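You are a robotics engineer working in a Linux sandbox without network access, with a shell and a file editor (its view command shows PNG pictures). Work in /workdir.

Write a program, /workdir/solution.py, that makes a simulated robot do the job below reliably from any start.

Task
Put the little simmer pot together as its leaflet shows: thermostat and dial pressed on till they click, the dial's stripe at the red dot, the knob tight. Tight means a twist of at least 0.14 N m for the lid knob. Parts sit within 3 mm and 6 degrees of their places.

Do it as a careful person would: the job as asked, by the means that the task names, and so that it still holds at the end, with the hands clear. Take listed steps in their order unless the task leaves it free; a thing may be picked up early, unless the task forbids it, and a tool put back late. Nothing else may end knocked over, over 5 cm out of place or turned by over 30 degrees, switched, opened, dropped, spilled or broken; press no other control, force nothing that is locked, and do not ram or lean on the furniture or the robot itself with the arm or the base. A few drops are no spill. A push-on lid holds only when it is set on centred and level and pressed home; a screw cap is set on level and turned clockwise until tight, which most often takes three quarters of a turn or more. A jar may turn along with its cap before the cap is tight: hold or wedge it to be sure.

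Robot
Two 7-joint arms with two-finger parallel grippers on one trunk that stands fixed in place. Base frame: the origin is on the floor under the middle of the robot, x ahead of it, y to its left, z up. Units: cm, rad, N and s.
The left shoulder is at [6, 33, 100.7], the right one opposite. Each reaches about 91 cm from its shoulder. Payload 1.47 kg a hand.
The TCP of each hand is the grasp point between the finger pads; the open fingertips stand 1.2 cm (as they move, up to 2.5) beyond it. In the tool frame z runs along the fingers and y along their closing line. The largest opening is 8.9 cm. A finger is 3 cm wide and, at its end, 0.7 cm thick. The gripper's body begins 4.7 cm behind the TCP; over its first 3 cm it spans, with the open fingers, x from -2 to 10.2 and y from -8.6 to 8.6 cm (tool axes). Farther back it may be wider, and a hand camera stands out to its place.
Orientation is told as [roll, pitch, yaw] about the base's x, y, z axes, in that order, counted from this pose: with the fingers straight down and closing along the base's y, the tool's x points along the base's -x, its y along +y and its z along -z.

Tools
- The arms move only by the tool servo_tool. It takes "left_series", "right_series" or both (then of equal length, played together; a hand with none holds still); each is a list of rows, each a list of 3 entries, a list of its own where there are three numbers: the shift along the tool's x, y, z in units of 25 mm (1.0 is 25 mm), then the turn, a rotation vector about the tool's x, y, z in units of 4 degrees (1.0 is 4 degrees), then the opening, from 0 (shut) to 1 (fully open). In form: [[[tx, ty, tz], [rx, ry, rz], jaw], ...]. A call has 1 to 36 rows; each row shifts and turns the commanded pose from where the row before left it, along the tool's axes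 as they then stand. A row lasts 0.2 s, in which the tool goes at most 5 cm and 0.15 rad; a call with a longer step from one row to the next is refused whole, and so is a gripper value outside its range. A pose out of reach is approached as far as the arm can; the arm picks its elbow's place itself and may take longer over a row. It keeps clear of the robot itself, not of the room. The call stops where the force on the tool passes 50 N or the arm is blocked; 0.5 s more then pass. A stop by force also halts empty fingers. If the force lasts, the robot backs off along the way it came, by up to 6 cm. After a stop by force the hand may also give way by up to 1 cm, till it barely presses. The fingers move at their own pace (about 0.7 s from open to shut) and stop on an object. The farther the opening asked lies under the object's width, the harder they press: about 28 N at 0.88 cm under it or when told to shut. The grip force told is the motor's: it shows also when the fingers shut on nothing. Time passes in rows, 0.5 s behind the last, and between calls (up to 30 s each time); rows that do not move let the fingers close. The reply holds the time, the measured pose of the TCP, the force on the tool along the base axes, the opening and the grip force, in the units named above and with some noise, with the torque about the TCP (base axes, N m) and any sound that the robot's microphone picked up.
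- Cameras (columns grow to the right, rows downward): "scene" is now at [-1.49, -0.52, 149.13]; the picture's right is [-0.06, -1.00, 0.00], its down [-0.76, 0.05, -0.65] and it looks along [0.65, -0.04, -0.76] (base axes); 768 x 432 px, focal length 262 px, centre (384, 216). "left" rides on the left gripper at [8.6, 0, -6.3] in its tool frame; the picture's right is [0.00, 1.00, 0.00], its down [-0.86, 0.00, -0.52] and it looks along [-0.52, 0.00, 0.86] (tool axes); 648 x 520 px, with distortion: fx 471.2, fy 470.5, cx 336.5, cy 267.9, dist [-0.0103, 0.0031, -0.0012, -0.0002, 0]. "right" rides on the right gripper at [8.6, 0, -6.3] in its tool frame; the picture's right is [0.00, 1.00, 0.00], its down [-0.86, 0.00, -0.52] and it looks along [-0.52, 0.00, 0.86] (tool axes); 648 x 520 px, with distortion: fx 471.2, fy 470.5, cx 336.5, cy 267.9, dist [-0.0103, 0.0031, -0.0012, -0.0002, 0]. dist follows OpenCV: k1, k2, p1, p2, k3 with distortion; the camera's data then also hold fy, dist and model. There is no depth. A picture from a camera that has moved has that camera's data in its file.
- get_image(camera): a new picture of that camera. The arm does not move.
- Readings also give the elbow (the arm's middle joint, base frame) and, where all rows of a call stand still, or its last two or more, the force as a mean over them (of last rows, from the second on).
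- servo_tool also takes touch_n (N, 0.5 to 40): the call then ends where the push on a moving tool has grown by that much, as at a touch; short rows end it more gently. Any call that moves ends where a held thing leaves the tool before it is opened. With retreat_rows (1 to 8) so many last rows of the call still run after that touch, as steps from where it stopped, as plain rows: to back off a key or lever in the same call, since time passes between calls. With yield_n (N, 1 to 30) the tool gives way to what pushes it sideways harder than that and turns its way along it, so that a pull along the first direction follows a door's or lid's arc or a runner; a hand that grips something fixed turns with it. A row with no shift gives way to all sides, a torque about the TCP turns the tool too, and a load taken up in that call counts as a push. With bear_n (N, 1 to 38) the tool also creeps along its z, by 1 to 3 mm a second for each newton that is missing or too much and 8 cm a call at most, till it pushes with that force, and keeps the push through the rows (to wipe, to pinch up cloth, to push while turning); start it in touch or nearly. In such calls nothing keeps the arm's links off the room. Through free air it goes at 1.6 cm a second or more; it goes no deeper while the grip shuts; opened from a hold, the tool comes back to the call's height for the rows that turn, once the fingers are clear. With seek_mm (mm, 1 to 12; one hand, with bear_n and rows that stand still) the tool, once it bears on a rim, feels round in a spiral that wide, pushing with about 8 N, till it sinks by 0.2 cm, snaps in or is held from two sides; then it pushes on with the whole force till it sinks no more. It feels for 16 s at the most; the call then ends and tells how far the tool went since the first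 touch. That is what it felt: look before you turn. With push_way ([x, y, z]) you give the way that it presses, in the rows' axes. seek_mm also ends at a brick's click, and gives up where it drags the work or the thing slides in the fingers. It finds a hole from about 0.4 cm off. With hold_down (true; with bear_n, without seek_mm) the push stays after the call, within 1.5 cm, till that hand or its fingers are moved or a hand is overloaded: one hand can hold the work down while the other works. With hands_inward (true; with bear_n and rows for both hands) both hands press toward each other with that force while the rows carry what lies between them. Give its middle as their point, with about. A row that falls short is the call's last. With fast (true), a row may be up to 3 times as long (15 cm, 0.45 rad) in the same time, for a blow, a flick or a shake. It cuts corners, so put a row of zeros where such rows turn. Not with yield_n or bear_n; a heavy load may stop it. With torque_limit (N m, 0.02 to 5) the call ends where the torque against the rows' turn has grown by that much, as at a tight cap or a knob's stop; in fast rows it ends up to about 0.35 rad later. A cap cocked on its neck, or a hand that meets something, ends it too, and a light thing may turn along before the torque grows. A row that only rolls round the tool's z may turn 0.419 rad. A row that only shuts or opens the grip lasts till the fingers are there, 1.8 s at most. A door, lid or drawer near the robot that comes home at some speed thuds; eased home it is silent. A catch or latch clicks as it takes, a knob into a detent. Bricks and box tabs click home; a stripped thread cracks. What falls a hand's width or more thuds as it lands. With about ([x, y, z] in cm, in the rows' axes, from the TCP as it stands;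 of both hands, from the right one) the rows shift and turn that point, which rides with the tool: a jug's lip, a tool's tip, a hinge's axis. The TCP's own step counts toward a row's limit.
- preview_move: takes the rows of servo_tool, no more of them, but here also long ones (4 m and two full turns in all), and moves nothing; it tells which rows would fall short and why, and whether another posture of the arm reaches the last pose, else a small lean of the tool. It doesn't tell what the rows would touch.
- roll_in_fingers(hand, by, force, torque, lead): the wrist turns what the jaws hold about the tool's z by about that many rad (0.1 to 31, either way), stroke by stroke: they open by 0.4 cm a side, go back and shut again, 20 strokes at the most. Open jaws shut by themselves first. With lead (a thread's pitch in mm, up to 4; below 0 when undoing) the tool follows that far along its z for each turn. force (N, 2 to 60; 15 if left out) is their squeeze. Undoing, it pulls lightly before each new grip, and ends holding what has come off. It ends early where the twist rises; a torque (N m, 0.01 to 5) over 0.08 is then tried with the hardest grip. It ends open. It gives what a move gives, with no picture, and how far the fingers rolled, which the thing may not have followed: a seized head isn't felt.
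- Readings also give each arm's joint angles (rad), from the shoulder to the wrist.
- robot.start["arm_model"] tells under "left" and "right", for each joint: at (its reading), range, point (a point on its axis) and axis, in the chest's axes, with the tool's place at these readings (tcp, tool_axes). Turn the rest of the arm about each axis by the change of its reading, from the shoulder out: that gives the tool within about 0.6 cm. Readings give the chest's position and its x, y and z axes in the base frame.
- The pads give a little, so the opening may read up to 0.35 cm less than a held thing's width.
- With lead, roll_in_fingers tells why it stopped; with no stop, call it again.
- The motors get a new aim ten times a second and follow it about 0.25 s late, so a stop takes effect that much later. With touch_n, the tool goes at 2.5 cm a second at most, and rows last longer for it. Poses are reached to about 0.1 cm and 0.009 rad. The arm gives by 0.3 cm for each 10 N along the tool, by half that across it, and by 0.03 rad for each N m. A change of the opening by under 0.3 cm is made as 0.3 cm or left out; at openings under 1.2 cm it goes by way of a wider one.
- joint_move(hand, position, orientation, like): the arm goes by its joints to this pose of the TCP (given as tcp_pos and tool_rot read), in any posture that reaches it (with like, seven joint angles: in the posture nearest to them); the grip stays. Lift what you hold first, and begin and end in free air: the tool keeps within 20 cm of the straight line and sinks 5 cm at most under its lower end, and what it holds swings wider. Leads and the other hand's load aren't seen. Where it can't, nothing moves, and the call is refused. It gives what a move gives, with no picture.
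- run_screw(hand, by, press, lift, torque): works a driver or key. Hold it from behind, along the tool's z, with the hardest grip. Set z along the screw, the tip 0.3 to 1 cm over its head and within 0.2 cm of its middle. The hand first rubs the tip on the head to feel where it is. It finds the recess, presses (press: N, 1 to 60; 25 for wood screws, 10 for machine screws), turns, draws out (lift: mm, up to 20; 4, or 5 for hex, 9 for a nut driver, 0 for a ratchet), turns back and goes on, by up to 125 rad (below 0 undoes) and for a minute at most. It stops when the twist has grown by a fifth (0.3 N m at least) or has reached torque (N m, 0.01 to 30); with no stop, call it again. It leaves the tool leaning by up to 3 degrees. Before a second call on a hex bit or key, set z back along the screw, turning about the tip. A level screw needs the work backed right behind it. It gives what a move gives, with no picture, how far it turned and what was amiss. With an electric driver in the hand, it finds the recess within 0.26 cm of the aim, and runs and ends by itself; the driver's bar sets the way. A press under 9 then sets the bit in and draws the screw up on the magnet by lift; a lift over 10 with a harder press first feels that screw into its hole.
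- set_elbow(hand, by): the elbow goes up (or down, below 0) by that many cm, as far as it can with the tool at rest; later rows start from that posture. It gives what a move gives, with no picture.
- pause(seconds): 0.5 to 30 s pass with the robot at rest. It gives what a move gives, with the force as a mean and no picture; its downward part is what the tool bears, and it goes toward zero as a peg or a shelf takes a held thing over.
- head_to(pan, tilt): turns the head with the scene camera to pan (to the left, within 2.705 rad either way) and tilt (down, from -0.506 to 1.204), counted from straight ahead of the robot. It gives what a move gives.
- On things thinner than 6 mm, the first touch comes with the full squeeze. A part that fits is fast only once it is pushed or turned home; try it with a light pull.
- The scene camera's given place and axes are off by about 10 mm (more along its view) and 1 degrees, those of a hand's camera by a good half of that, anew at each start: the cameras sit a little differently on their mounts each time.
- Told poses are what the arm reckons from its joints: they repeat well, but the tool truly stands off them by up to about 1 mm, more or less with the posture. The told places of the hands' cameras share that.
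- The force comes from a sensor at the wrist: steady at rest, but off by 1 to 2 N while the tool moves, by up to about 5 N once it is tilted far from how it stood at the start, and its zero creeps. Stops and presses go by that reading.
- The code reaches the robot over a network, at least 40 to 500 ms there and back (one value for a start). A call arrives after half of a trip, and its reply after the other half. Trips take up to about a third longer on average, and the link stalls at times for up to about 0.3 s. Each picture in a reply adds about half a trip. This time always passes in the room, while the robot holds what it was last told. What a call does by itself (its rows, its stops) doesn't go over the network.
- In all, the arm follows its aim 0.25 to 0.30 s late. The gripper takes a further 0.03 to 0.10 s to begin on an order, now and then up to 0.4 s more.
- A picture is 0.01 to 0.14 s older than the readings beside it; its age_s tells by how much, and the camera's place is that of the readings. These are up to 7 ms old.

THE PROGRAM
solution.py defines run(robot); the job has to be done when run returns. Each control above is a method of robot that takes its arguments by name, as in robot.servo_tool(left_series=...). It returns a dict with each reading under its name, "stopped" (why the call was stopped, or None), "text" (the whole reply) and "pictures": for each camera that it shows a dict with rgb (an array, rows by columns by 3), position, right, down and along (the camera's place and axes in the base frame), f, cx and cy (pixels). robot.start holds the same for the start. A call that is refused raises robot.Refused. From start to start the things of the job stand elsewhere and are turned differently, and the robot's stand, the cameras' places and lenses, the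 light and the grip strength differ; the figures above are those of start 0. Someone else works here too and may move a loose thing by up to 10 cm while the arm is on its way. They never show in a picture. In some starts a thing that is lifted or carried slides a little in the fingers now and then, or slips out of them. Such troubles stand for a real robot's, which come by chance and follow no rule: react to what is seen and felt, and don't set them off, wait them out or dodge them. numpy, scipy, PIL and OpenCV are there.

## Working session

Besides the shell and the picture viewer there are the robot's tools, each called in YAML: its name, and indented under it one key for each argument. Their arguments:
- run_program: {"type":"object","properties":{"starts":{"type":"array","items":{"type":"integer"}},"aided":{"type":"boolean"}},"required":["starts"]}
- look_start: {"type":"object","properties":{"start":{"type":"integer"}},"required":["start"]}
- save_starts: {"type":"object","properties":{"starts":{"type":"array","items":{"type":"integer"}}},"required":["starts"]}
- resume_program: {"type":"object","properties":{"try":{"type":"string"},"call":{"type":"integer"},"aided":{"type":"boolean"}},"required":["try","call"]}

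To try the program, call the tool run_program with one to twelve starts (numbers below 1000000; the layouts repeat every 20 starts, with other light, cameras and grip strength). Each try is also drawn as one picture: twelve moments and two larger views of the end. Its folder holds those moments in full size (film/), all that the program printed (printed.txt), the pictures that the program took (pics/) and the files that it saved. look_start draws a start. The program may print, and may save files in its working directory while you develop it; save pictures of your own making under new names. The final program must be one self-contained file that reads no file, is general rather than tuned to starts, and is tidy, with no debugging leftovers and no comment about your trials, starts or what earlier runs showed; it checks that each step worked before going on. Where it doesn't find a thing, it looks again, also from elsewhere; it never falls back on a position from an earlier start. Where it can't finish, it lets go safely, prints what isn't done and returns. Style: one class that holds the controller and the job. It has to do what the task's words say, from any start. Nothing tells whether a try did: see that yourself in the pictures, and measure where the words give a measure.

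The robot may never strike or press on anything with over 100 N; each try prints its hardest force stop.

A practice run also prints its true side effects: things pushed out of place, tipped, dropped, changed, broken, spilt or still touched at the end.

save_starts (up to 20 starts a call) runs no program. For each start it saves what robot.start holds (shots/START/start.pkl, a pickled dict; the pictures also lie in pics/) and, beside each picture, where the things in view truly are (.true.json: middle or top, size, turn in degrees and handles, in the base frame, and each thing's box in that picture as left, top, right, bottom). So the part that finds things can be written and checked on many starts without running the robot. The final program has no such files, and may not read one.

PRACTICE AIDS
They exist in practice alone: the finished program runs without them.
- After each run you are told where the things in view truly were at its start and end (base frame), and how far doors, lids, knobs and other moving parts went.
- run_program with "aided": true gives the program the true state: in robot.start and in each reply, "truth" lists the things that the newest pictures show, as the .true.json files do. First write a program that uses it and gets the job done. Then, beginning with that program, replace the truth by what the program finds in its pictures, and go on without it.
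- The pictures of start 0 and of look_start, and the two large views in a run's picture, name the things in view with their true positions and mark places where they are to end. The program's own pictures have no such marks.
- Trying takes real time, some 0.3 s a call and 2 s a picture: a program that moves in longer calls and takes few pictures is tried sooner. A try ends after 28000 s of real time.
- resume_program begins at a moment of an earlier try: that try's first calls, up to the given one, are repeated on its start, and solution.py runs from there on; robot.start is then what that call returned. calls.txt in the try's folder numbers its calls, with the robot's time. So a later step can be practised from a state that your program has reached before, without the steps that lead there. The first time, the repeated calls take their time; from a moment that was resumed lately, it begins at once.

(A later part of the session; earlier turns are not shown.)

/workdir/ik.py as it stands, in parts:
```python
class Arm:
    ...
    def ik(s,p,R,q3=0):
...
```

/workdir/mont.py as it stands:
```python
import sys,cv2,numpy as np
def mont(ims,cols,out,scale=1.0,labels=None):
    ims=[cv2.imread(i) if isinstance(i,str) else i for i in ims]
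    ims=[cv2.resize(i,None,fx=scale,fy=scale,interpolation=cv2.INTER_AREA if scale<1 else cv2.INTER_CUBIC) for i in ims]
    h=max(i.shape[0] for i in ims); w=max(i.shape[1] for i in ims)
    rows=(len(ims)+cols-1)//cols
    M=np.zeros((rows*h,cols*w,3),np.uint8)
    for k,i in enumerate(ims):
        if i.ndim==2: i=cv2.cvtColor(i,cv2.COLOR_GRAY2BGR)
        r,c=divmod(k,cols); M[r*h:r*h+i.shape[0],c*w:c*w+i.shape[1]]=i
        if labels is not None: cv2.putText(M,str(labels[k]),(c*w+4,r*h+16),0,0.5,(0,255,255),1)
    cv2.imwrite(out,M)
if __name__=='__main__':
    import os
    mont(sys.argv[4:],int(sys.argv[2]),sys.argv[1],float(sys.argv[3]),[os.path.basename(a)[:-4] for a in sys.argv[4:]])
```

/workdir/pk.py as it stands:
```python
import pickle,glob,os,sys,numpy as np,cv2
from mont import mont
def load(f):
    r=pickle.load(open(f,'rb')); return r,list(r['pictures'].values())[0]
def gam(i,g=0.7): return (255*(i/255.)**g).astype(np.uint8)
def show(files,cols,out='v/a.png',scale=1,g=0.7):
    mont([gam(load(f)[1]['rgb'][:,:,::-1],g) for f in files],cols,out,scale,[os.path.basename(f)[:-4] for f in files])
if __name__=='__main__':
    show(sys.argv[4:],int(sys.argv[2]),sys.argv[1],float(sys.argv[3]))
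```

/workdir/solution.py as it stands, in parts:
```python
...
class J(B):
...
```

View /workdir/v/a.png

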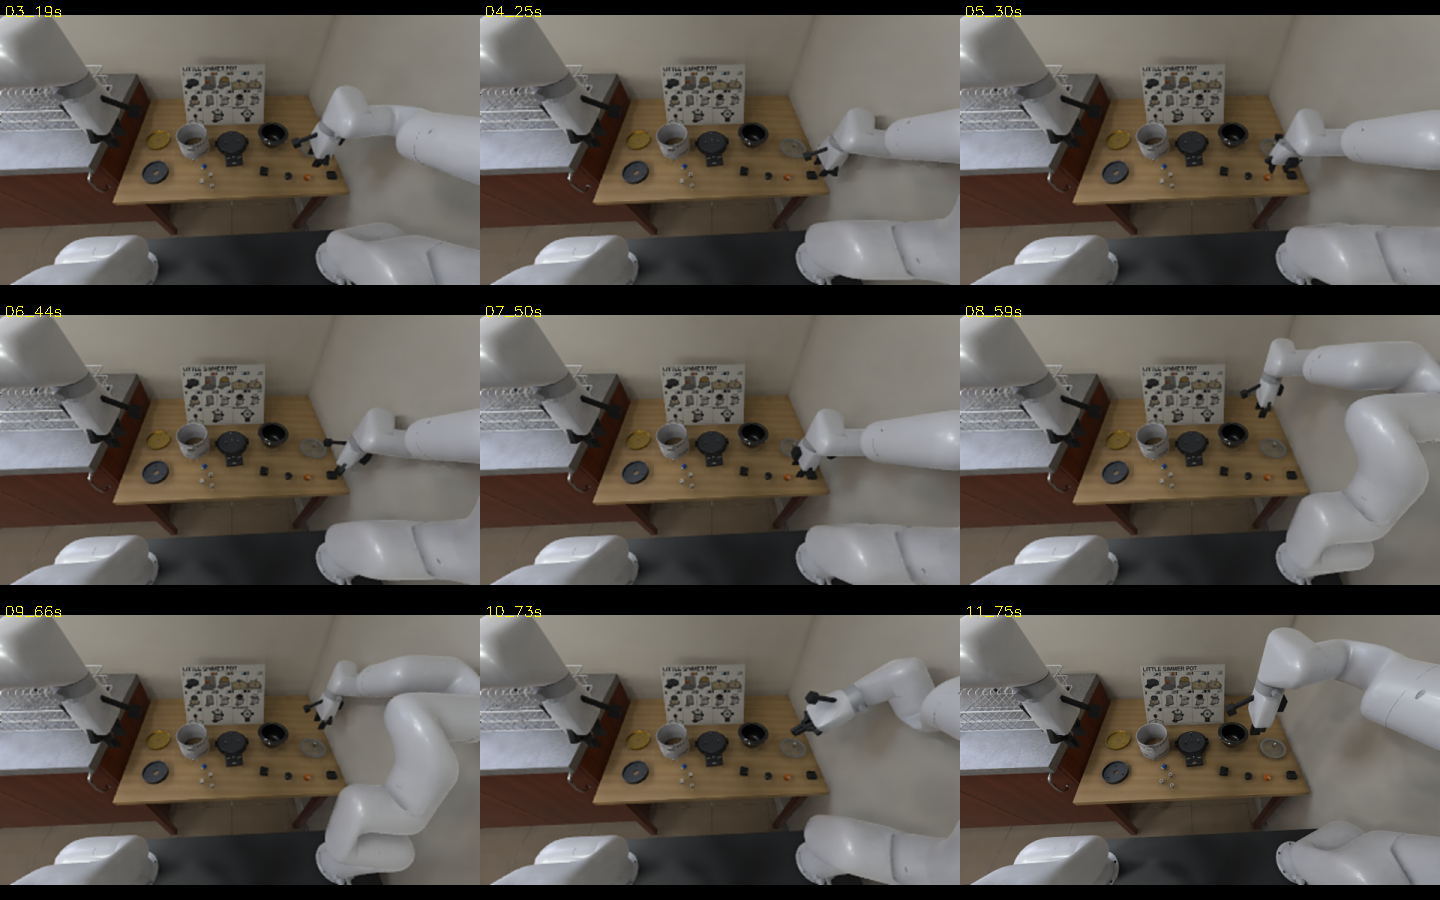

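```bash
cd /workdir
ls runs/005_start7 runs/006_start7 runs/004_start7 | grep pkl | tr '\n' ' '; python3 pk.py v/a.png 4 0.72 runs/005_start7/im00[15]*.pkl $(ls runs/005_start7/*crock* | head -2) $(ls runs/005_start7/*lid* | head -2) $(ls runs/005_start7/*knob* | head -1) $(ls runs/005_start7/*handle* | head -2) $(ls runs/004_start7/*shell* | head -2) $(ls runs/004_start7/*therm* | head -1)
```

```text
im001_right_base.pkl im002_right_base.pkl im003_right_base.pkl im004_right_base.pkl im005_right_base.pkl im006_right_base.pkl im007_right_base.pkl im008_right_base.pkl im009_right_base.pkl im010_right_base.pkl im011_right_base.pkl im012_right_base.pkl im013_right_crock.pkl im014_right_crock.pkl im015_right_crock.pkl im016_right_lid.pkl im017_right_lid.pkl im018_right_lid.pkl im019_right_knob.pkl im020_right_knob.pkl im021_right_knob.pkl im022_right_dial.pkl im023_right_dial.pkl im024_right_handle.pkl im025_right_handle.pkl im026_right_handle.pkl im027_right_handle.pkl im028_right_handle.pkl im029_left_shell.pkl im030_left_shell.pkl im031_left_shell.pkl im032_left_shell.pkl im033_left_shield.pkl im034_left_shield.pkl im035_left_plate.pkl im036_left_plate.pkl im037_left_spacer.pkl im038_left_spacer.pkl im039_left_thermo.pkl im040_left_thermo.pkl im041_left_thermo.pkl im042_left_thermo.pkl im043_scene_.pkl im001_right_base.pkl im002_right_base.pkl im003_right_base.pkl im004_right_base.pkl im005_right_base.pkl im006_right_base.pkl im007_right_base.pkl im008_right_base.pkl im009_right_base.pkl im010_right_base.pkl im011_right_base.pkl im012_right_base.pkl im013_right_base.pkl im014_right_base.pkl im015_right_base.pkl im016_right_base.pkl im017_right_crock.pkl im018_right_crock.pkl im019_right_crock.pkl im020_right_crock.pkl im021_right_lid.pkl im022_right_lid.pkl im023_right_lid.pkl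 im024_right_lid.pkl im025_right_knob.pkl im026_right_knob.pkl im027_right_knob.pkl im028_right_dial.pkl im029_right_dial.pkl im030_right_dial.pkl im031_right_handle.pkl im032_right_handle.pkl im033_right_handle.pkl im034_right_handle.pkl im035_right_handle.pkl im036_right_jaw.pkl im037_right_jaw.pkl im038_right_jaw.pkl im039_right_jaw.pkl im040_right_jaw.pkl im041_right_jaw.pkl im042_left_base.pkl im043_left_base.pkl im044_left_base.pkl im045_left_base.pkl im046_left_base.pkl im047_left_base.pkl im048_left_base.pkl im049_left_base.pkl im050_scene_.pkl im001_right_dial_pre.pkl im002_right_dial_at.pkl im003_right_dial_grip.pkl im004_right_dial_held.pkl im005_right_dial_hover.pkl im006_right_dial_above.pkl im007_right_dial_in.pkl im008_right_dial_after.pkl im009_left_shield_pre.pkl im010_left_shield_at.pkl im011_left_shield_grip.pkl im012_left_shield_held.pkl im013_left_shield_hover.pkl im014_left_shield_above.pkl im015_left_shield_in.pkl im016_left_shield_after.pkl im017_left_thermo_pre.pkl im018_left_thermo_at.pkl im019_left_thermo_grip.pkl im020_left_thermo_held.pkl im021_left_thermo_tilt.pkl im022_left_thermo_stand.pkl im023_left_thermo_stood.pkl im024_left_thermo2_pre.pkl 
```

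View /workdir/v/a.png

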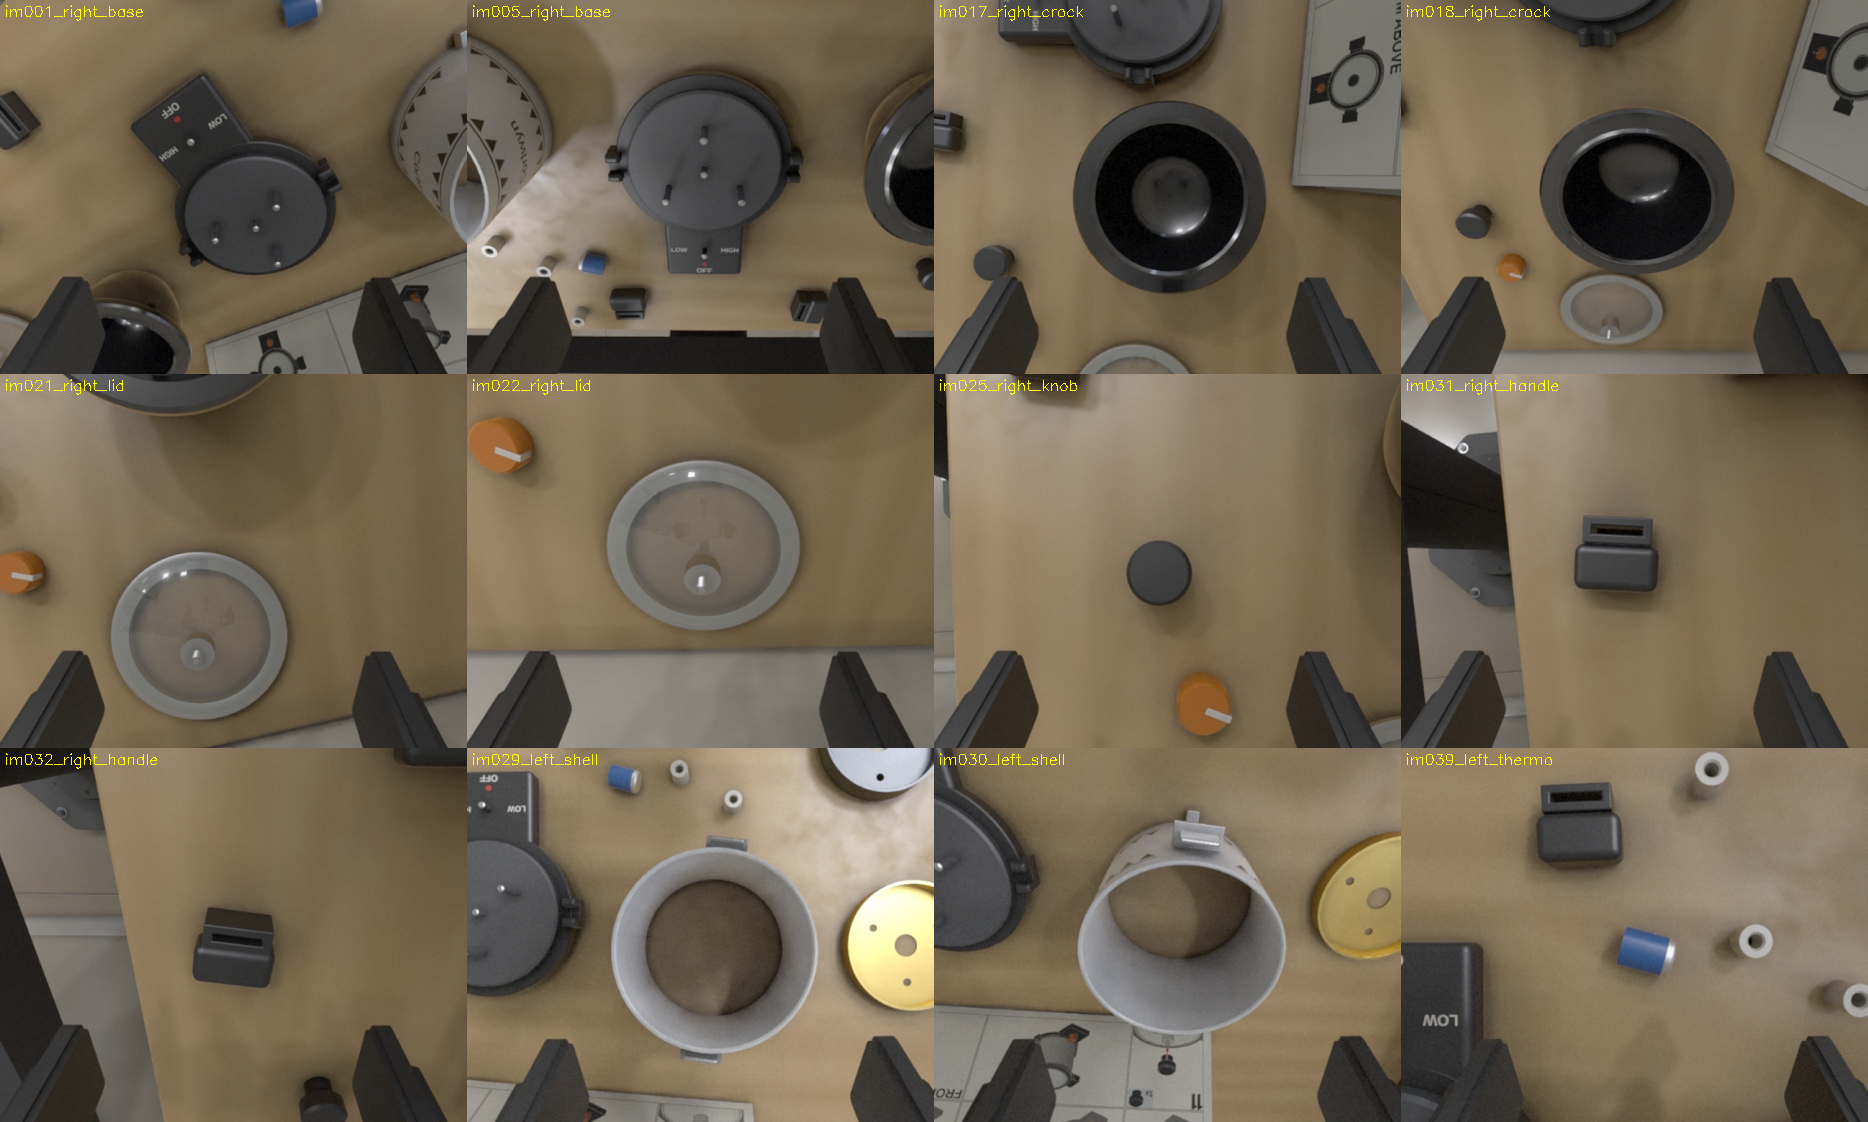

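```bash
cd /workdir; cat > gather.py <<'E'
import numpy as np, cv2, pickle
from scipy.spatial.transform import Rotation
pi=np.pi; inv=np.linalg.inv
np.set_printoptions(precision=2,suppress=True,linewidth=200)
FLIP=np.diag([-1.,1,-1,1])
SIDE={'left':1,'right':-1}
def wrap(a,period=2*pi): return (a+period/2)%period-period/2
def frame(p=(0,0,0),yaw=0.,pitch=0.,roll=0.):
    T=np.eye(4); T[:3,:3]=Rotation.from_euler('xyz',[roll,pitch,yaw]).as_matrix(); T[:3,3]=p; return T
def rotvec(T): return Rotation.from_matrix(T[:3,:3]).as_rotvec()
def heading(T): return np.arctan2(-T[0,1],T[1,1])
class M:
    def __init__(s,robot):
        s.robot=robot; s.now=robot.start; s.n=0; s.arm={}
        chest=np.eye(4); chest[:3,:3]=np.array(s.now['chest axes']).T; chest[:3,3]=s.now['chest position']
        for h,m in robot.start['arm_model'].items():
            tool=np.eye(4); tool[:3,:3]=np.array(m['tool_axes']).T; tool[:3,3]=m['tcp']
            s.arm[h]=(np.array(m['at']),np.array(m['point'])@chest[:3,:3].T+chest[:3,3],np.array(m['axis'])@chest[:3,:3].T,chest@tool@FLIP)
    def pose(s,h):
        r,p,y=s.now[h+'_tool_rot']; return frame(s.now[h+'_tcp_pos'],y,p,r)
    def fk(s,h,q):
        at,pts,axs,tool=s.arm[h]; T=np.eye(4); P=[];A=[]
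        for p,a,d in zip(pts,axs,q-at):
            P.append(T[:3,:3]@p+T[:3,3]); A.append(T[:3,:3]@a); S=np.eye(4); S[:3,:3]=cv2.Rodrigues(a*d)[0]; S[:3,3]=p-S[:3,:3]@p; T=T@S
        return T@tool,np.array(P),np.array(A)
    def ik(s,h,H):
        g=SIDE[h]; sh=s.arm[h][1][0]; az=np.arctan2(H[1,3]-sh[1],H[0,3]-sh[0])
        q=np.array([-g*az,0.1,0,1.7,0,1.3,wrap(pi+g*(heading(H)-az))]); tuck=False
        for i in range(120):
            T,P,A=s.fk(h,q); e=np.r_[H[:3,3]-T[:3,3],30*rotvec(H@inv(T))]; J=np.c_[np.cross(A,T[:3,3]-P),30*A].T
            if tuck: e=np.r_[e,g*28-P[3,1]]; J=np.vstack([J,np.cross(A,P[3]-P)[:,1]*(np.arange(7)<3)])
            else: J[:,2]=0
            if np.abs(e).max()<0.02:
                if tuck or g*P[3,1]<28: q[6]=wrap(q[6]); return q
                tuck=True; continue
            d=np.linalg.solve(J.T@J+0.3*np.eye(7),J.T@e); q+=d/max(1,np.abs(d).max()/0.3)
    def jm(s,h,H):
        q=s.ik(h,H)
        try: s.now=s.robot.joint_move(hand=h,position=H[:3,3].tolist(),orientation=Rotation.from_matrix(H[:3,:3]).as_euler('xyz').tolist(),like=q.tolist())
        except Exception as e: print('REFUSED',h,H[:3,3],q,str(e)[:150]); return
        dq=np.abs(np.array(s.now[h+'_joint angles'])-q).max()
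        if s.now['stopped'] or dq>0.25: print('ODD',s.now['stopped'],h,H[:3,3],q,s.now[h+'_joint angles'],s.now[h+'_elbow'])
    def snap(s,c,tag=''):
        r=s.robot.get_image(camera=c); s.n+=1
        r['last']={k:v for k,v in s.now.items() if k not in('pictures',)}
        pickle.dump(r,open(f'im{s.n:03d}_{c}_{tag}.pkl','wb')); return r
def aim(t,d,yaw,pitch=0):
    H=frame((0,0,0),yaw,pitch); H[:3,3]=np.array(t)-H[:3,:3]@(np.array([-8.6,0,6.3])+d*np.array([0.517,0,-0.856])); return H
def run(robot):
    b=M(robot); L,R='left','right'; rng=np.random.default_rng(int(robot.start['left_tcp_pos'][0]*100))
    t=[t for t in robot.start['truth'] if 'base' in t['name']][0]; a=np.radians(t['yaw']+90); c=np.r_[np.array(t['centre'][:2])+2.9*np.array([np.cos(a),np.sin(a)]),77]
    b.jm(L,frame([36,30,112],pi/2))
    for h,g in ((R,-1),(L,1)):
        b.jm(h,frame([52,2*g,112],g*pi/2,0.45)); T=b.snap(h,'survey')['truth']
        b.jm(h,frame([c[0]-2,c[1]+26*g,112],g*pi/2,0.1)); T=T+b.snap(h,'survey')['truth']
        for yaw,pitch,d in ((4.7,0,27),(pi/2,0.45,24),(pi/2,0.0,27),(0.1,0.0,27)):
            b.jm(h,aim(c+[-1,0,0],d,g*yaw,pitch)); b.snap(h,'cal')
        done=set()
        for t in T:
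            n=t['name'].split()[-1]
            if n in done or n in('base','leaflet') or (t['centre'][1]-c[1])*g<0: continue
            done.add(n); big=t['size'][0]>6; p=np.array(t['centre'][:2]+[max(t['foot_top_z'][1]+(13 if big else 9),90)])
            yaw=g*pi/2 if abs(p[1]-c[1])>30 or p[0]>c[0]+5 else g*rng.uniform(0.3,2.2)
            b.jm(h,frame(p+[0,-3*g*(abs(p[1]-c[1])>38),0],yaw)); b.snap(h,n)
        b.jm(h,frame([36,28*g,112],g*pi/2))
E
cp gather.py solution.py
```

```text
(no output)
```

run_program:
  starts: [20,28,31,35,36,33]
  aided: true

```text
start 20: the program ran to its end; ended at 71 s after 46 calls; force stops 0; side effects: none; picture: runs/009_start20/film.png
truly, at the start (base frame, cm): simmer pot base middle [59.6, 0.2, 76.8], turned -93.0 degrees; gold heat shield middle [88.2, 38.2, 74.7], turned -159.0 degrees; ceramic spacer middle [45.1, 3.3, 74.9], turned 152.0 degrees; ceramic spacer middle [43.8, 8.4, 74.9], turned 92.0 degrees; ceramic spacer middle [46.6, 25.5, 74.9], turned -47.0 degrees; grey heating plate middle [57.1, 37.3, 75.0], turned 11.0 degrees; white pot shell middle [68.1, 19.8, 79.1], turned -11.0 degrees; black side handle middle [56.1, -17.4, 75.0], turned 48.0 degrees; black side handle middle [54.8, -29.9, 75.0], turned 34.0 degrees; little crock middle [69.0, -18.6, 78.0], turned -94.0 degrees; little glass lid middle [69.0, -39.8, 76.4], turned 32.0 degrees; blue thermostat middle [53.7, 16.9, 75.0], turned -5.0 degrees; lid knob middle [48.7, -14.2, 75.3], turned 21.0 degrees; orange dial middle [44.6, -19.5, 74.9], turned -8.0 degrees
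truly, at the end (base frame, cm): simmer pot base middle [59.6, 0.2, 76.8], turned -93.0 degrees; gold heat shield middle [88.2, 38.2, 74.7], turned -159.0 degrees; ceramic spacer middle [45.1, 3.3, 74.9], turned 152.0 degrees; ceramic spacer middle [43.8, 8.4, 74.9], turned 92.0 degrees; ceramic spacer middle [46.6, 25.5, 74.9], turned -47.0 degrees; grey heating plate middle [57.1, 37.3, 75.0], turned 11.0 degrees; white pot shell middle [68.1, 19.8, 79.1], turned -11.0 degrees; black side handle middle [56.1, -17.4, 75.0], turned 48.0 degrees; black side handle middle [54.8, -29.9, 75.0], turned 34.0 degrees; little crock middle [69.0, -18.6, 78.0], turned -94.0 degrees; little glass lid middle [69.0, -39.8, 76.4], turned 32.0 degrees; blue thermostat middle [53.7, 16.9, 75.0], turned -5.0 degrees; lid knob middle [48.7, -14.2, 75.3], turned 21.0 degrees; orange dial middle [44.6, -19.5, 74.9], turned -8.0 degrees
REFUSED left [88.2 35.2 90. ] None 'NoneType' object has no attribute 'tolist'

start 28: the program ran to its end; ended at 68 s after 49 calls; force stops 0; side effects: none; picture: runs/009_start28/film.png
truly, at the start (base frame, cm): simmer pot base middle [55.2, -3.4, 76.8], turned -87.0 degrees; gold heat shield middle [69.4, 35.7, 74.7], turned -100.0 degrees; ceramic spacer middle [52.0, 40.4, 74.9], turned -41.0 degrees; ceramic spacer middle [55.0, 28.2, 74.9], turned -126.0 degrees; ceramic spacer middle [45.3, 11.3, 74.9], turned 179.0 degrees; grey heating plate middle [41.1, 29.8, 75.0], turned -1.0 degrees; white pot shell middle [59.7, 15.0, 79.1], turned -3.0 degrees; black side handle middle [35.2, 5.0, 75.0], turned -85.0 degrees; black side handle middle [42.9, -47.6, 75.0], turned -134.0 degrees; little crock middle [52.9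, -24.5, 78.0], turned -121.0 degrees; little glass lid middle [62.2, -47.4, 76.4], turned -146.0 degrees; blue thermostat middle [39.2, 9.9, 75.3], turned -71.0 degrees; lid knob middle [38.3, -33.7, 75.3], turned 101.0 degrees; orange dial middle [49.3, -37.8, 74.9], turned -94.0 degrees
truly, at the end (base frame, cm): simmer pot base middle [55.2, -3.4, 76.8], turned -87.0 degrees; gold heat shield middle [69.4, 35.7, 74.7], turned -100.0 degrees; ceramic spacer middle [52.0, 40.4, 74.9], turned -41.0 degrees; ceramic spacer middle [55.0, 28.2, 74.9], turned -126.0 degrees; ceramic spacer middle [45.3, 11.3, 74.9], turned 179.0 degrees; grey heating plate middle [41.1, 29.8, 75.0], turned -1.0 degrees; white pot shell middle [59.7, 15.0, 79.1], turned -3.0 degrees; black side handle middle [35.2, 5.0, 75.0], turned -85.0 degrees; black side handle middle [42.9, -47.6, 75.0], turned -134.0 degrees; little crock middle [52.9, -24.5, 78.0], turned -121.0 degrees; little glass lid middle [62.2, -47.4, 76.4], turned -146.0 degrees; blue thermostat middle [39.2, 9.9, 75.3], turned -71.0 degrees; lid knob middle [38.3, -33.7, 75.3], turned 101.0 degrees; orange dial middle [49.3, -37.8, 74.9], turned -94.0 degrees

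start 31: the program ran to its end; ended at 87 s after 47 calls; force stops 0; side effects: none; picture: runs/009_start31/film.png
truly, at the start (base frame, cm): simmer pot base middle [56.1, -12.7, 76.8], turned -90.0 degrees; gold heat shield middle [50.8, 29.2, 74.7], turned 1.0 degrees; ceramic spacer middle [41.7, -19.8, 74.9], turned -14.0 degrees; ceramic spacer middle [40.8, 21.9, 74.9], turned 94.0 degrees; ceramic spacer middle [38.1, -1.6, 74.9], turned -68.0 degrees; grey heating plate middle [46.7, 11.2, 75.0], turned -174.0 degrees; white pot shell middle [63.5, 4.5, 79.1], turned 0.0 degrees; black side handle middle [52.7, -37.2, 75.0], turned -141.0 degrees; black side handle middle [43.0, -43.0, 75.0], turned 3.0 degrees; little crock middle [65.6, -31.6, 78.0], turned -88.0 degrees; little glass lid middle [73.7, -52.6, 76.4], turned 129.0 degrees; blue thermostat middle [51.4, 0.3, 75.0], turned 14.0 degrees; lid knob middle [38.7, -26.5, 75.3], turned 166.0 degrees; orange dial middle [54.1, -48.2, 74.9], turned -148.0 degrees
truly, at the end (base frame, cm): simmer pot base middle [56.1, -12.7, 76.8], turned -90.0 degrees; gold heat shield middle [50.8, 29.2, 74.7], turned 1.0 degrees; ceramic spacer middle [41.7, -19.8, 74.9], turned -14.0 degrees; ceramic spacer middle [40.8, 21.9, 74.9], turned 94.0 degrees; ceramic spacer middle [38.1, -1.6, 74.9], turned -68.0 degrees; grey heating plate middle [46.7, 11.2, 75.0], turned -174.0 degrees; white pot shell middle [63.5, 4.5, 79.1], turned 0.0 degrees; black side handle middle [52.7, -37.2, 75.0], turned -141.0 degrees; black side handle middle [43.0, -43.0, 75.0], turned 3.0 degrees; little crock middle [65.6, -31.6, 78.0], turned -88.0 degrees; little glass lid middle [73.7, -52.6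, 76.4], turned 129.0 degrees; blue thermostat middle [51.4, 0.3, 75.0], turned 14.0 degrees; lid knob middle [38.7, -26.5, 75.3], turned 166.0 degrees; orange dial middle [54.1, -48.2, 74.9], turned -148.0 degrees
REFUSED right [ 73.7 -49.6  91.8] None 'NoneType' object has no attribute 'tolist'
REFUSED left [ 58.   -18.06  93.81] None 'NoneType' object has no attribute 'tolist'

start 35: the program ran to its end; ended at 86 s after 47 calls; force stops 0; side effects: none; picture: runs/009_start35/film.png
truly, at the start (base frame, cm): simmer pot base middle [63.2, 0.8, 76.8], turned -93.0 degrees; gold heat shield middle [77.4, 38.7, 74.7], turned 51.0 degrees; ceramic spacer middle [61.0, 43.0, 74.9], turned -126.0 degrees; ceramic spacer middle [46.4, 7.0, 74.9], turned -87.0 degrees; ceramic spacer middle [77.1, -2.7, 74.9], turned 95.0 degrees; grey heating plate middle [49.9, 36.2, 75.0], turned -134.0 degrees; white pot shell middle [66.9, 18.6, 79.1], turned -1.0 degrees; black side handle middle [47.0, 11.7, 75.0], turned -82.0 degrees; black side handle middle [56.9, -39.6, 75.0], turned 55.0 degrees; little crock middle [67.1, -18.8, 78.0], turned -6.0 degrees; little glass lid middle [72.0, -37.9, 76.4], turned 133.0 degrees; blue thermostat middle [51.1, 18.5, 75.0], turned 57.0 degrees; lid knob middle [46.3, -32.9, 75.3], turned -162.0 degrees; orange dial middle [51.7, -31.8, 74.9], turned -82.0 degrees
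truly, at the end (base frame, cm): simmer pot base middle [63.2, 0.8, 76.8], turned -93.0 degrees; gold heat shield middle [77.4, 38.7, 74.7], turned 51.0 degrees; ceramic spacer middle [61.0, 43.0, 74.9], turned -126.0 degrees; ceramic spacer middle [46.4, 7.0, 74.9], turned -87.0 degrees; ceramic spacer middle [77.1, -2.7, 74.9], turned 95.0 degrees; grey heating plate middle [49.9, 36.2, 75.0], turned -134.0 degrees; white pot shell middle [66.9, 18.6, 79.1], turned -1.0 degrees; black side handle middle [47.0, 11.7, 75.0], turned -82.0 degrees; black side handle middle [56.9, -39.6, 75.0], turned 55.0 degrees; little crock middle [67.1, -18.8, 78.0], turned -6.0 degrees; little glass lid middle [72.0, -37.9, 76.4], turned 133.0 degrees; blue thermostat middle [51.1, 18.5, 75.0], turned 57.0 degrees; lid knob middle [46.3, -32.9, 75.3], turned -162.0 degrees; orange dial middle [51.7, -31.8, 74.9], turned -82.0 degrees
REFUSED right [65.1   6.01 93.81] None 'NoneType' object has no attribute 'tolist'
REFUSED right [77.1 -2.7 90. ] None 'NoneType' object has no attribute 'tolist'
REFUSED left [65.1  -4.71 93.81] None 'NoneType' object has no attribute 'tolist'
REFUSED left [77.4 35.7 90. ] None 'NoneType' object has no attribute 'tolist'

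start 36: the program ran to its end; ended at 77 s after 49 calls; force stops 0; side effects: none; picture: runs/009_start36/film.png
truly, at the start (base frame, cm): simmer pot base middle [42.9, 0.5, 76.8], turned -88.0 degrees; gold heat shield middle [63.4, 34.6, 74.7], turned -92.0 degrees; ceramic spacer middle [26.1, 7.4, 74.9], turned -177.0 degrees; ceramic spacer middle [56.3, -3.1, 74.9], turned 103.0 degrees; ceramic spacer middle [26.7, 24.2, 74.9], turned 105.0 degrees; grey heating plate middle [36.7, 42.8, 75.0], turned -9.0 degrees; white pot shell middle [48.5, 19.5, 79.1], turned 0.0 degrees; black side handle middle [33.3, -27.0, 75.0], turned -81.0 degrees; black side handle middle [32.8, -16.1, 75.0], turned 141.0 degrees; little crock middle [47.1, -19.1, 78.0], turned 2.0 degrees; little glass lid middle [64.2, -33.7, 76.4], turned -14.0 degrees; blue thermostat middle [36.7, 32.2, 75.0], turned 74.0 degrees; lid knob middle [24.9, -20.0, 75.3], turned -152.0 degrees; orange dial middle [41.3, -30.8, 74.9], turned 100.0 degrees; simmer pot leaflet middle [70.3, 3.9, 87.3], turned -95.0 degrees
truly, at the end (base frame, cm): simmer pot base middle [42.9, 0.5, 76.8], turned -88.0 degrees; gold heat shield middle [63.4, 34.6, 74.7], turned -92.0 degrees; ceramic spacer middle [26.1, 7.4, 74.9], turned -177.0 degrees; ceramic spacer middle [56.3, -3.1, 74.9], turned 103.0 degrees; ceramic spacer middle [26.7, 24.2, 74.9], turned 105.0 degrees; grey heating plate middle [36.7, 42.8, 75.0], turned -9.0 degrees; white pot shell middle [48.5, 19.5, 79.1], turned 0.0 degrees; black side handle middle [33.3, -27.0, 75.0], turned -81.0 degrees; black side handle middle [32.8, -16.1, 75.0], turned 141.0 degrees; little crock middle [47.1, -19.1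, 78.0], turned 2.0 degrees; little glass lid middle [64.2, -33.7, 76.4], turned -14.0 degrees; blue thermostat middle [36.7, 32.2, 75.0], turned 74.0 degrees; lid knob middle [24.9, -20.0, 75.3], turned -152.0 degrees; orange dial middle [41.3, -30.8, 74.9], turned 100.0 degrees

start 33: the program ran to its end; ended at 64 s after 45 calls; force stops 0; side effects: none; picture: runs/009_start33/film.png
truly, at the start (base frame, cm): simmer pot base middle [66.6, 1.0, 76.8], turned -85.0 degrees; gold heat shield middle [74.9, 39.9, 74.7], turned -155.0 degrees; ceramic spacer middle [51.1, 2.5, 74.9], turned -54.0 degrees; ceramic spacer middle [44.7, -9.3, 74.9], turned -174.0 degrees; ceramic spacer middle [49.2, -2.7, 74.9], turned -69.0 degrees; grey heating plate middle [52.2, 39.9, 75.0], turned 69.0 degrees; white pot shell middle [69.0, 21.2, 79.1], turned -2.0 degrees; black side handle middle [49.3, -19.8, 75.0], turned 73.0 degrees; black side handle middle [48.2, -34.7, 75.0], turned 102.0 degrees; little crock middle [65.1, -20.0, 78.0], turned -111.0 degrees; little glass lid middle [71.0, -39.6, 76.4], turned 112.0 degrees; blue thermostat middle [49.2, 18.5, 75.3], turned -71.0 degrees; lid knob middle [49.0, -25.5, 75.3], turned -85.0 degrees; orange dial middle [54.2, -40.9, 74.9], turned 122.0 degrees
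truly, at the end (base frame, cm): simmer pot base middle [66.6, 1.0, 76.8], turned -85.0 degrees; gold heat shield middle [74.9, 39.9, 74.7], turned -155.0 degrees; ceramic spacer middle [51.1, 2.5, 74.9], turned -54.0 degrees; ceramic spacer middle [44.7, -9.3, 74.9], turned -174.0 degrees; ceramic spacer middle [49.2, -2.7, 74.9], turned -69.0 degrees; grey heating plate middle [52.2, 39.9, 75.0], turned 69.0 degrees; white pot shell middle [69.0, 21.2, 79.1], turned -2.0 degrees; black side handle middle [49.3, -19.8, 75.0], turned 73.0 degrees; black side handle middle [48.2, -34.7, 75.0], turned 102.0 degrees; little crock middle [65.1, -20.0, 78.0], turned -111.0 degrees; little glass lid middle [71.0, -39.6, 76.4], turned 112.0 degrees; blue thermostat middle [49.2, 18.5, 75.3], turned -71.0 degrees; lid knob middle [49.0, -25.5, 75.3], turned -85.0 degrees; orange dial middle [54.2, -40.9, 74.9], turned 122.0 degrees
REFUSED right [ 67.49 -24.75 112.  ] None 'NoneType' object has no attribute 'tolist'
REFUSED right [68.49  6.61 93.81] None 'NoneType' object has no attribute 'tolist'
ODD stopped (right hand): the arm was blocked; the commanded pose is now the measured one right [ 49.  -25.5  90. ] [-1.25 -0.15  1.39  2.27  0.19  0.91 -2.4 ] [-0.248, 0.424, 0.136, 1.62, 0.307, 1.141, -2.04] [22.42, -36.41, 125.31]
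REFUSED left [ 67.49  27.25 112.  ] None 'NoneType' object has no attribute 'tolist'
REFUSED left [68.49 -4.11 93.81] None 'NoneType' object has no attribute 'tolist'
```

```bash
cd /workdir
python3 pk.py v/a.png 6 0.48 runs/009_start*/*survey.pkl; cat > fa.py <<'E'
from gather import *
class Rb: start=pickle.load(open('shots/12/start.pkl','rb'))
m=M(Rb)
for q in ([-0.051,-0.23,-0.276,2.688,-0.103,0.682,-1.8],[-0.141,0.442,-0.014,1.768,0.031,0.935,-1.8],[-0.29,-0.367,-0.045,2.311,0.717,1.548,-2],[-0.248,0.424,0.136,1.62,0.307,1.141,-2],[0.794,-0.298,-0.358,2.192,-0.108,1.234,0.5],[-0.086,-0.243,-0.215,2.697,-0.084,0.682,0]):
    T,P,A=m.fk('right',np.array(q)); u=np.cross(A[3],A[4]); 
    print(T[:3,3],'elbow',P[3],'wrist',P[5],'fore',A[4],'lat',A[3],'up',u,[(s,round(P[3,1]+s*A[4,1]-4*u[1]+49.4,1)) for s in (0,5,10,15,20,25,34)])
E
python3 fa.py
```

```text
[ 37.89 -43.53  83.82] elbow [  4.15 -34.34 130.38] wrist [ 30.63 -41.7  108.53] fore [ 0.61 -0.15 -0.78] lat [0.31 0.95 0.06] up [-0.73  0.28 -0.62] [(0, np.float64(13.9)), (5, np.float64(13.2)), (10, np.float64(12.4)), (15, np.float64(11.7)), (20, np.float64(10.9)), (25, np.float64(10.2)), (34, np.float64(8.8))]
[ 62.28 -41.34  86.03] elbow [ 23.08 -35.5  124.94] wrist [ 54.8  -40.51 110.73] fore [ 0.79 -0.13 -0.6 ] lat [ 0.15  0.99 -0.01] up [-0.59  0.09 -0.8 ] [(0, np.float64(13.5)), (5, np.float64(12.9)), (10, np.float64(12.3)), (15, np.float64(11.7)), (20, np.float64(11.0)), (25, np.float64(10.4)), (34, np.float64(9.2))]
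[ 39.54 -27.62 104.74] elbow [  0.53 -31.62 129.93] wrist [ 33.37 -42.86 124.65] fore [ 0.88 -0.3  -0.36] lat [0.33 0.95 0.02] up [-0.34  0.13 -0.93] [(0, np.float64(17.3)), (5, np.float64(15.8)), (10, np.float64(14.3)), (15, np.float64(12.8)), (20, np.float64(11.3)), (25, np.float64(9.8)), (34, np.float64(7.1))]
[ 64.13 -33.94  92.89] elbow [ 22.44 -36.43 125.27] wrist [ 56.28 -40.18 116.69] fore [ 0.89 -0.09 -0.45] lat [0.12 0.99 0.06] up [-0.44  0.11 -0.89] [(0, np.float64(12.5)), (5, np.float64(12.1)), (10, np.float64(11.7)), (15, np.float64(11.3)), (20, np.float64(10.8)), (25, np.float64(10.4)), (34, np.float64(9.6))]
[ 42.41 -17.95 101.32] elbow [  4.56 -37.07 130.16] wrist [ 35.76 -21.52 126.02] fore [ 0.83  0.44 -0.33] lat [-0.43  0.9   0.1 ] up [-0.34 -0.06 -0.94] [(0, np.float64(12.6)), (5, np.float64(14.8)), (10, np.float64(17.0)), (15, np.float64(19.2)), (20, np.float64(21.4)), (25, np.float64(23.6)), (34, np.float64(27.6))]
[ 37.99 -42.68  84.04] elbow [  3.82 -33.94 130.38] wrist [ 30.56 -40.91 108.71] fore [ 0.61 -0.15 -0.78] lat [0.29 0.96 0.05] up [-0.73  0.26 -0.63] [(0, np.float64(14.4)), (5, np.float64(13.7)), (10, np.float64(13.0)), (15, np.float64(12.3)), (20, np.float64(11.5)), (25, np.float64(10.8)), (34, np.float64(9.5))]
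```

View /workdir/v/a.png

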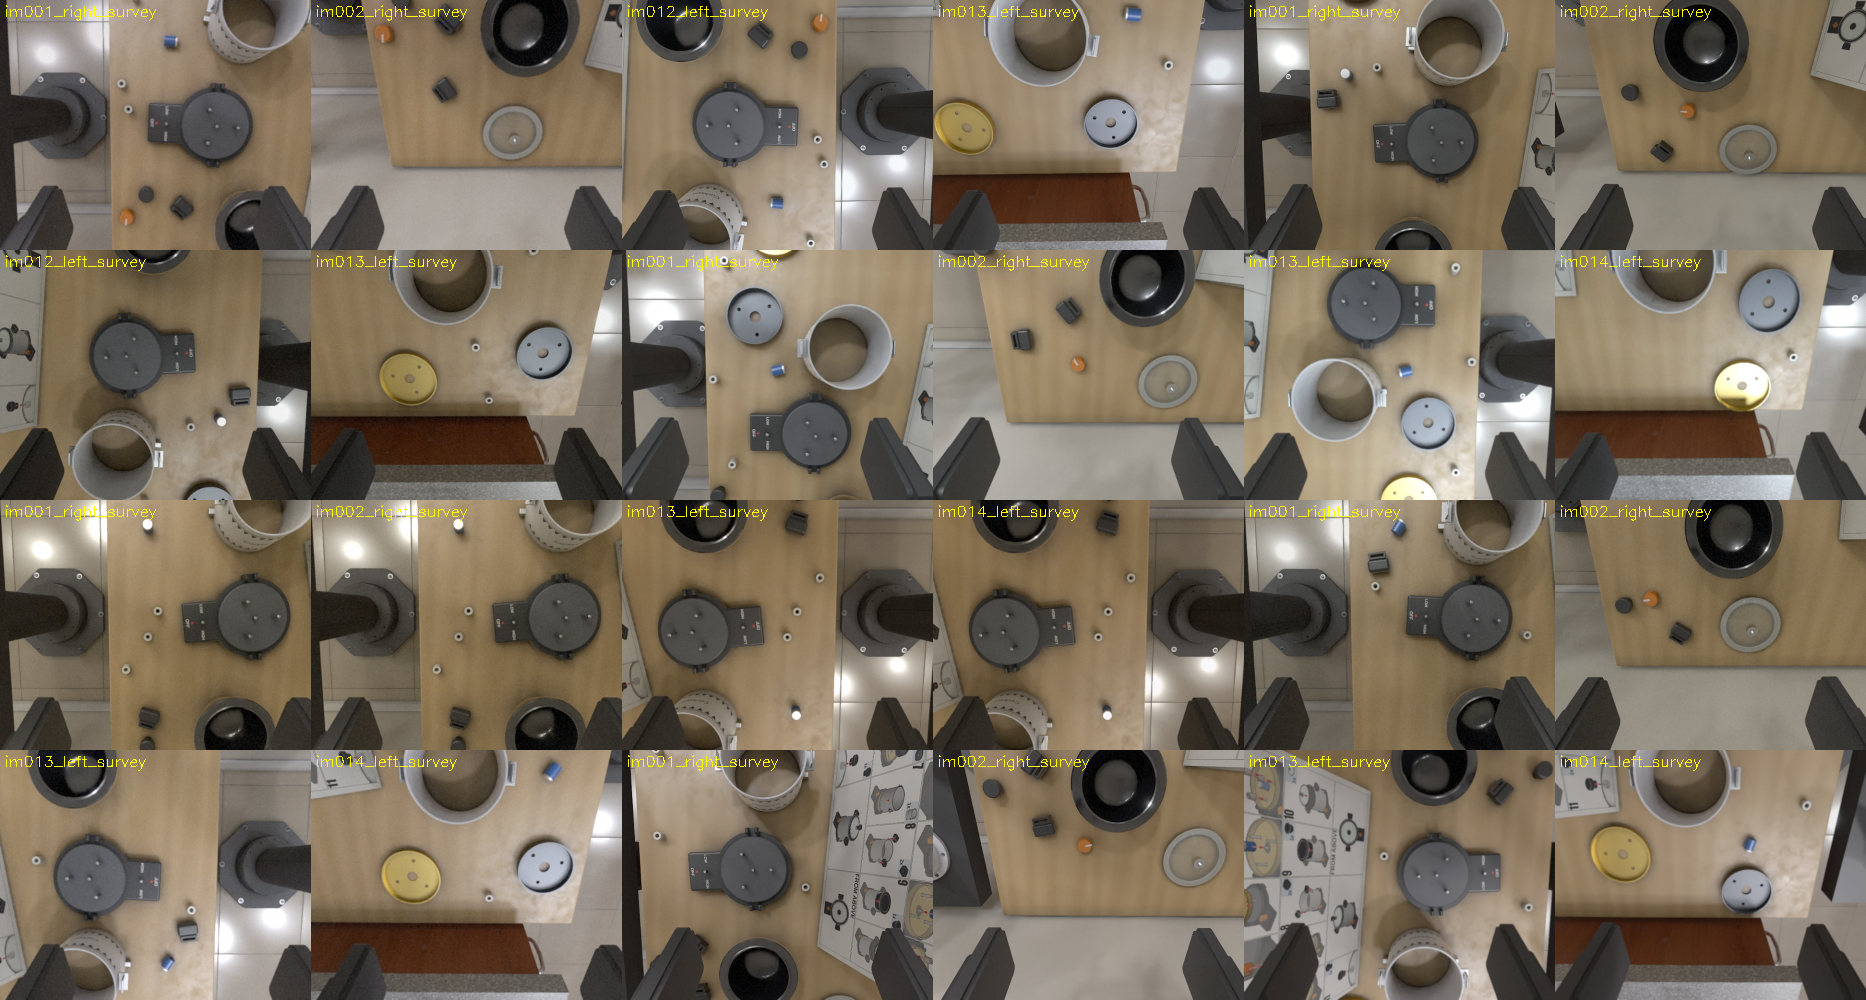

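```bash
cd /workdir; cat > col.py <<'E'
import glob,pickle,numpy as np,cv2,collections
np.set_printoptions(precision=2,suppress=True,linewidth=200)
def proj(p,P):
    D=np.array(P)-p['position']; z=D@p['along']; return np.array([D@p['right']/z*p['f']+p['cx'],D@p['down']/z*p['f']+p['cy']]).T
S=collections.defaultdict(list)
src=[(list(r['pictures'].values())[0],r['truth']) for r in (pickle.load(open(f,'rb')) for f in sorted(glob.glob('runs/009*/*.pkl')))]
for k in range(20):
    s=pickle.load(open(f'shots/{k}/start.pkl','rb'))
    for c in('left','right'): src.append((s['pictures'][c],[]))
for p,T in src:
    I=cv2.GaussianBlur(p['rgb'].astype('f4'),(0,0),1.2)+4; L=np.log(I); F=np.dstack([L[...,0]-L[...,1],L[...,2]-L[...,1],L[...,1]])
    w=(F[...,0]>0.08)&(F[...,0]<0.5)&(F[...,1]<-0.2)&(F[...,1]>-0.9); m=np.median(F[w],0); S['table'].append(m)
    for t in T:
        n=t['name'].split()[-1]; c=np.array(t['centre']); top=t['foot_top_z'][1]
        P={'base':c+[5,2,0],'shield':c+[2.3,0,-0.5],'plate':c+[2.3,0,-0.3],'knob':c+[0,0,1],'dial':c,'thermostat':c,'handle':c+[0,0,0.5],'spacer':c+[0.57,0,0.9],'lid':c+[5.8,0,-1.5],'crock':c+[6.6,0,3.9],'shell':c+[6.85,0,5.1]}.get(n)
        if P is None: continue
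        u,v=proj(p,P).astype(int)
        if 20<u<630 and 20<v<380: S[n].append(np.r_[F[v,u]-m])
for n,a in S.items():
    a=np.array(a); print(n,len(a),*[np.percentile(a[:,i],[3,15,50,85,97]) for i in range(3)])
E
python3 col.py
```

```text
table 178 [0.14 0.18 0.21 0.24 0.25] [-0.49 -0.44 -0.37 -0.32 -0.3 ] [4.25 4.35 4.46 4.65 4.81]
base 66 [-0.24 -0.23 -0.21 -0.2  -0.19] [0.34 0.37 0.4  0.42 0.43] [-0.55 -0.52 -0.45 -0.24 -0.17]
spacer 89 [-0.19 -0.18 -0.15 -0.07 -0.  ] [-0.    0.12  0.26  0.31  0.33] [-0.93 -0.24  0.15  0.51  0.63]
thermostat 26 [-0.69 -0.63 -0.45 -0.21 -0.17] [0.29 0.37 0.7  0.85 0.88] [-1.15 -0.55 -0.15  0.75  0.95]
handle 49 [-0.24 -0.22 -0.2  -0.18 -0.16] [0.27 0.33 0.36 0.39 0.4 ] [-1.46 -1.16 -0.99 -0.8  -0.14]
crock 15 [-0.2  -0.18 -0.17 -0.15 -0.02] [0.02 0.27 0.3  0.33 0.38] [-0.92 -0.86 -0.73 -0.65 -0.48]
lid 10 [-0.22 -0.22 -0.18 -0.15 -0.12] [0.21 0.27 0.32 0.33 0.34] [-0.31 -0.22  0.09  0.18  0.19]
dial 28 [0.03 0.38 0.41 0.42 0.43] [-0.79 -0.55 -0.5  -0.42  0.17] [-0.3  -0.24 -0.18 -0.12 -0.  ]
knob 19 [-0.23 -0.21 -0.2  -0.17 -0.17] [0.32 0.35 0.38 0.39 0.4 ] [-0.99 -0.97 -0.92 -0.8  -0.69]
shield 14 [-0.12 -0.07 -0.03  0.01  0.01] [-0.42 -0.36 -0.31 -0.22 -0.03] [0.02 0.06 0.22 0.64 0.78]
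plate 19 [-0.24 -0.23 -0.23 -0.22 -0.22] [0.35 0.37 0.41 0.42 0.44] [-0.13 -0.02  0.15  0.38  0.54]
shell 14 [-0.21 -0.21 -0.2  -0.18 -0.13] [0.24 0.32 0.36 0.38 0.4 ] [0.06 0.09 0.3  0.42 0.53]
```

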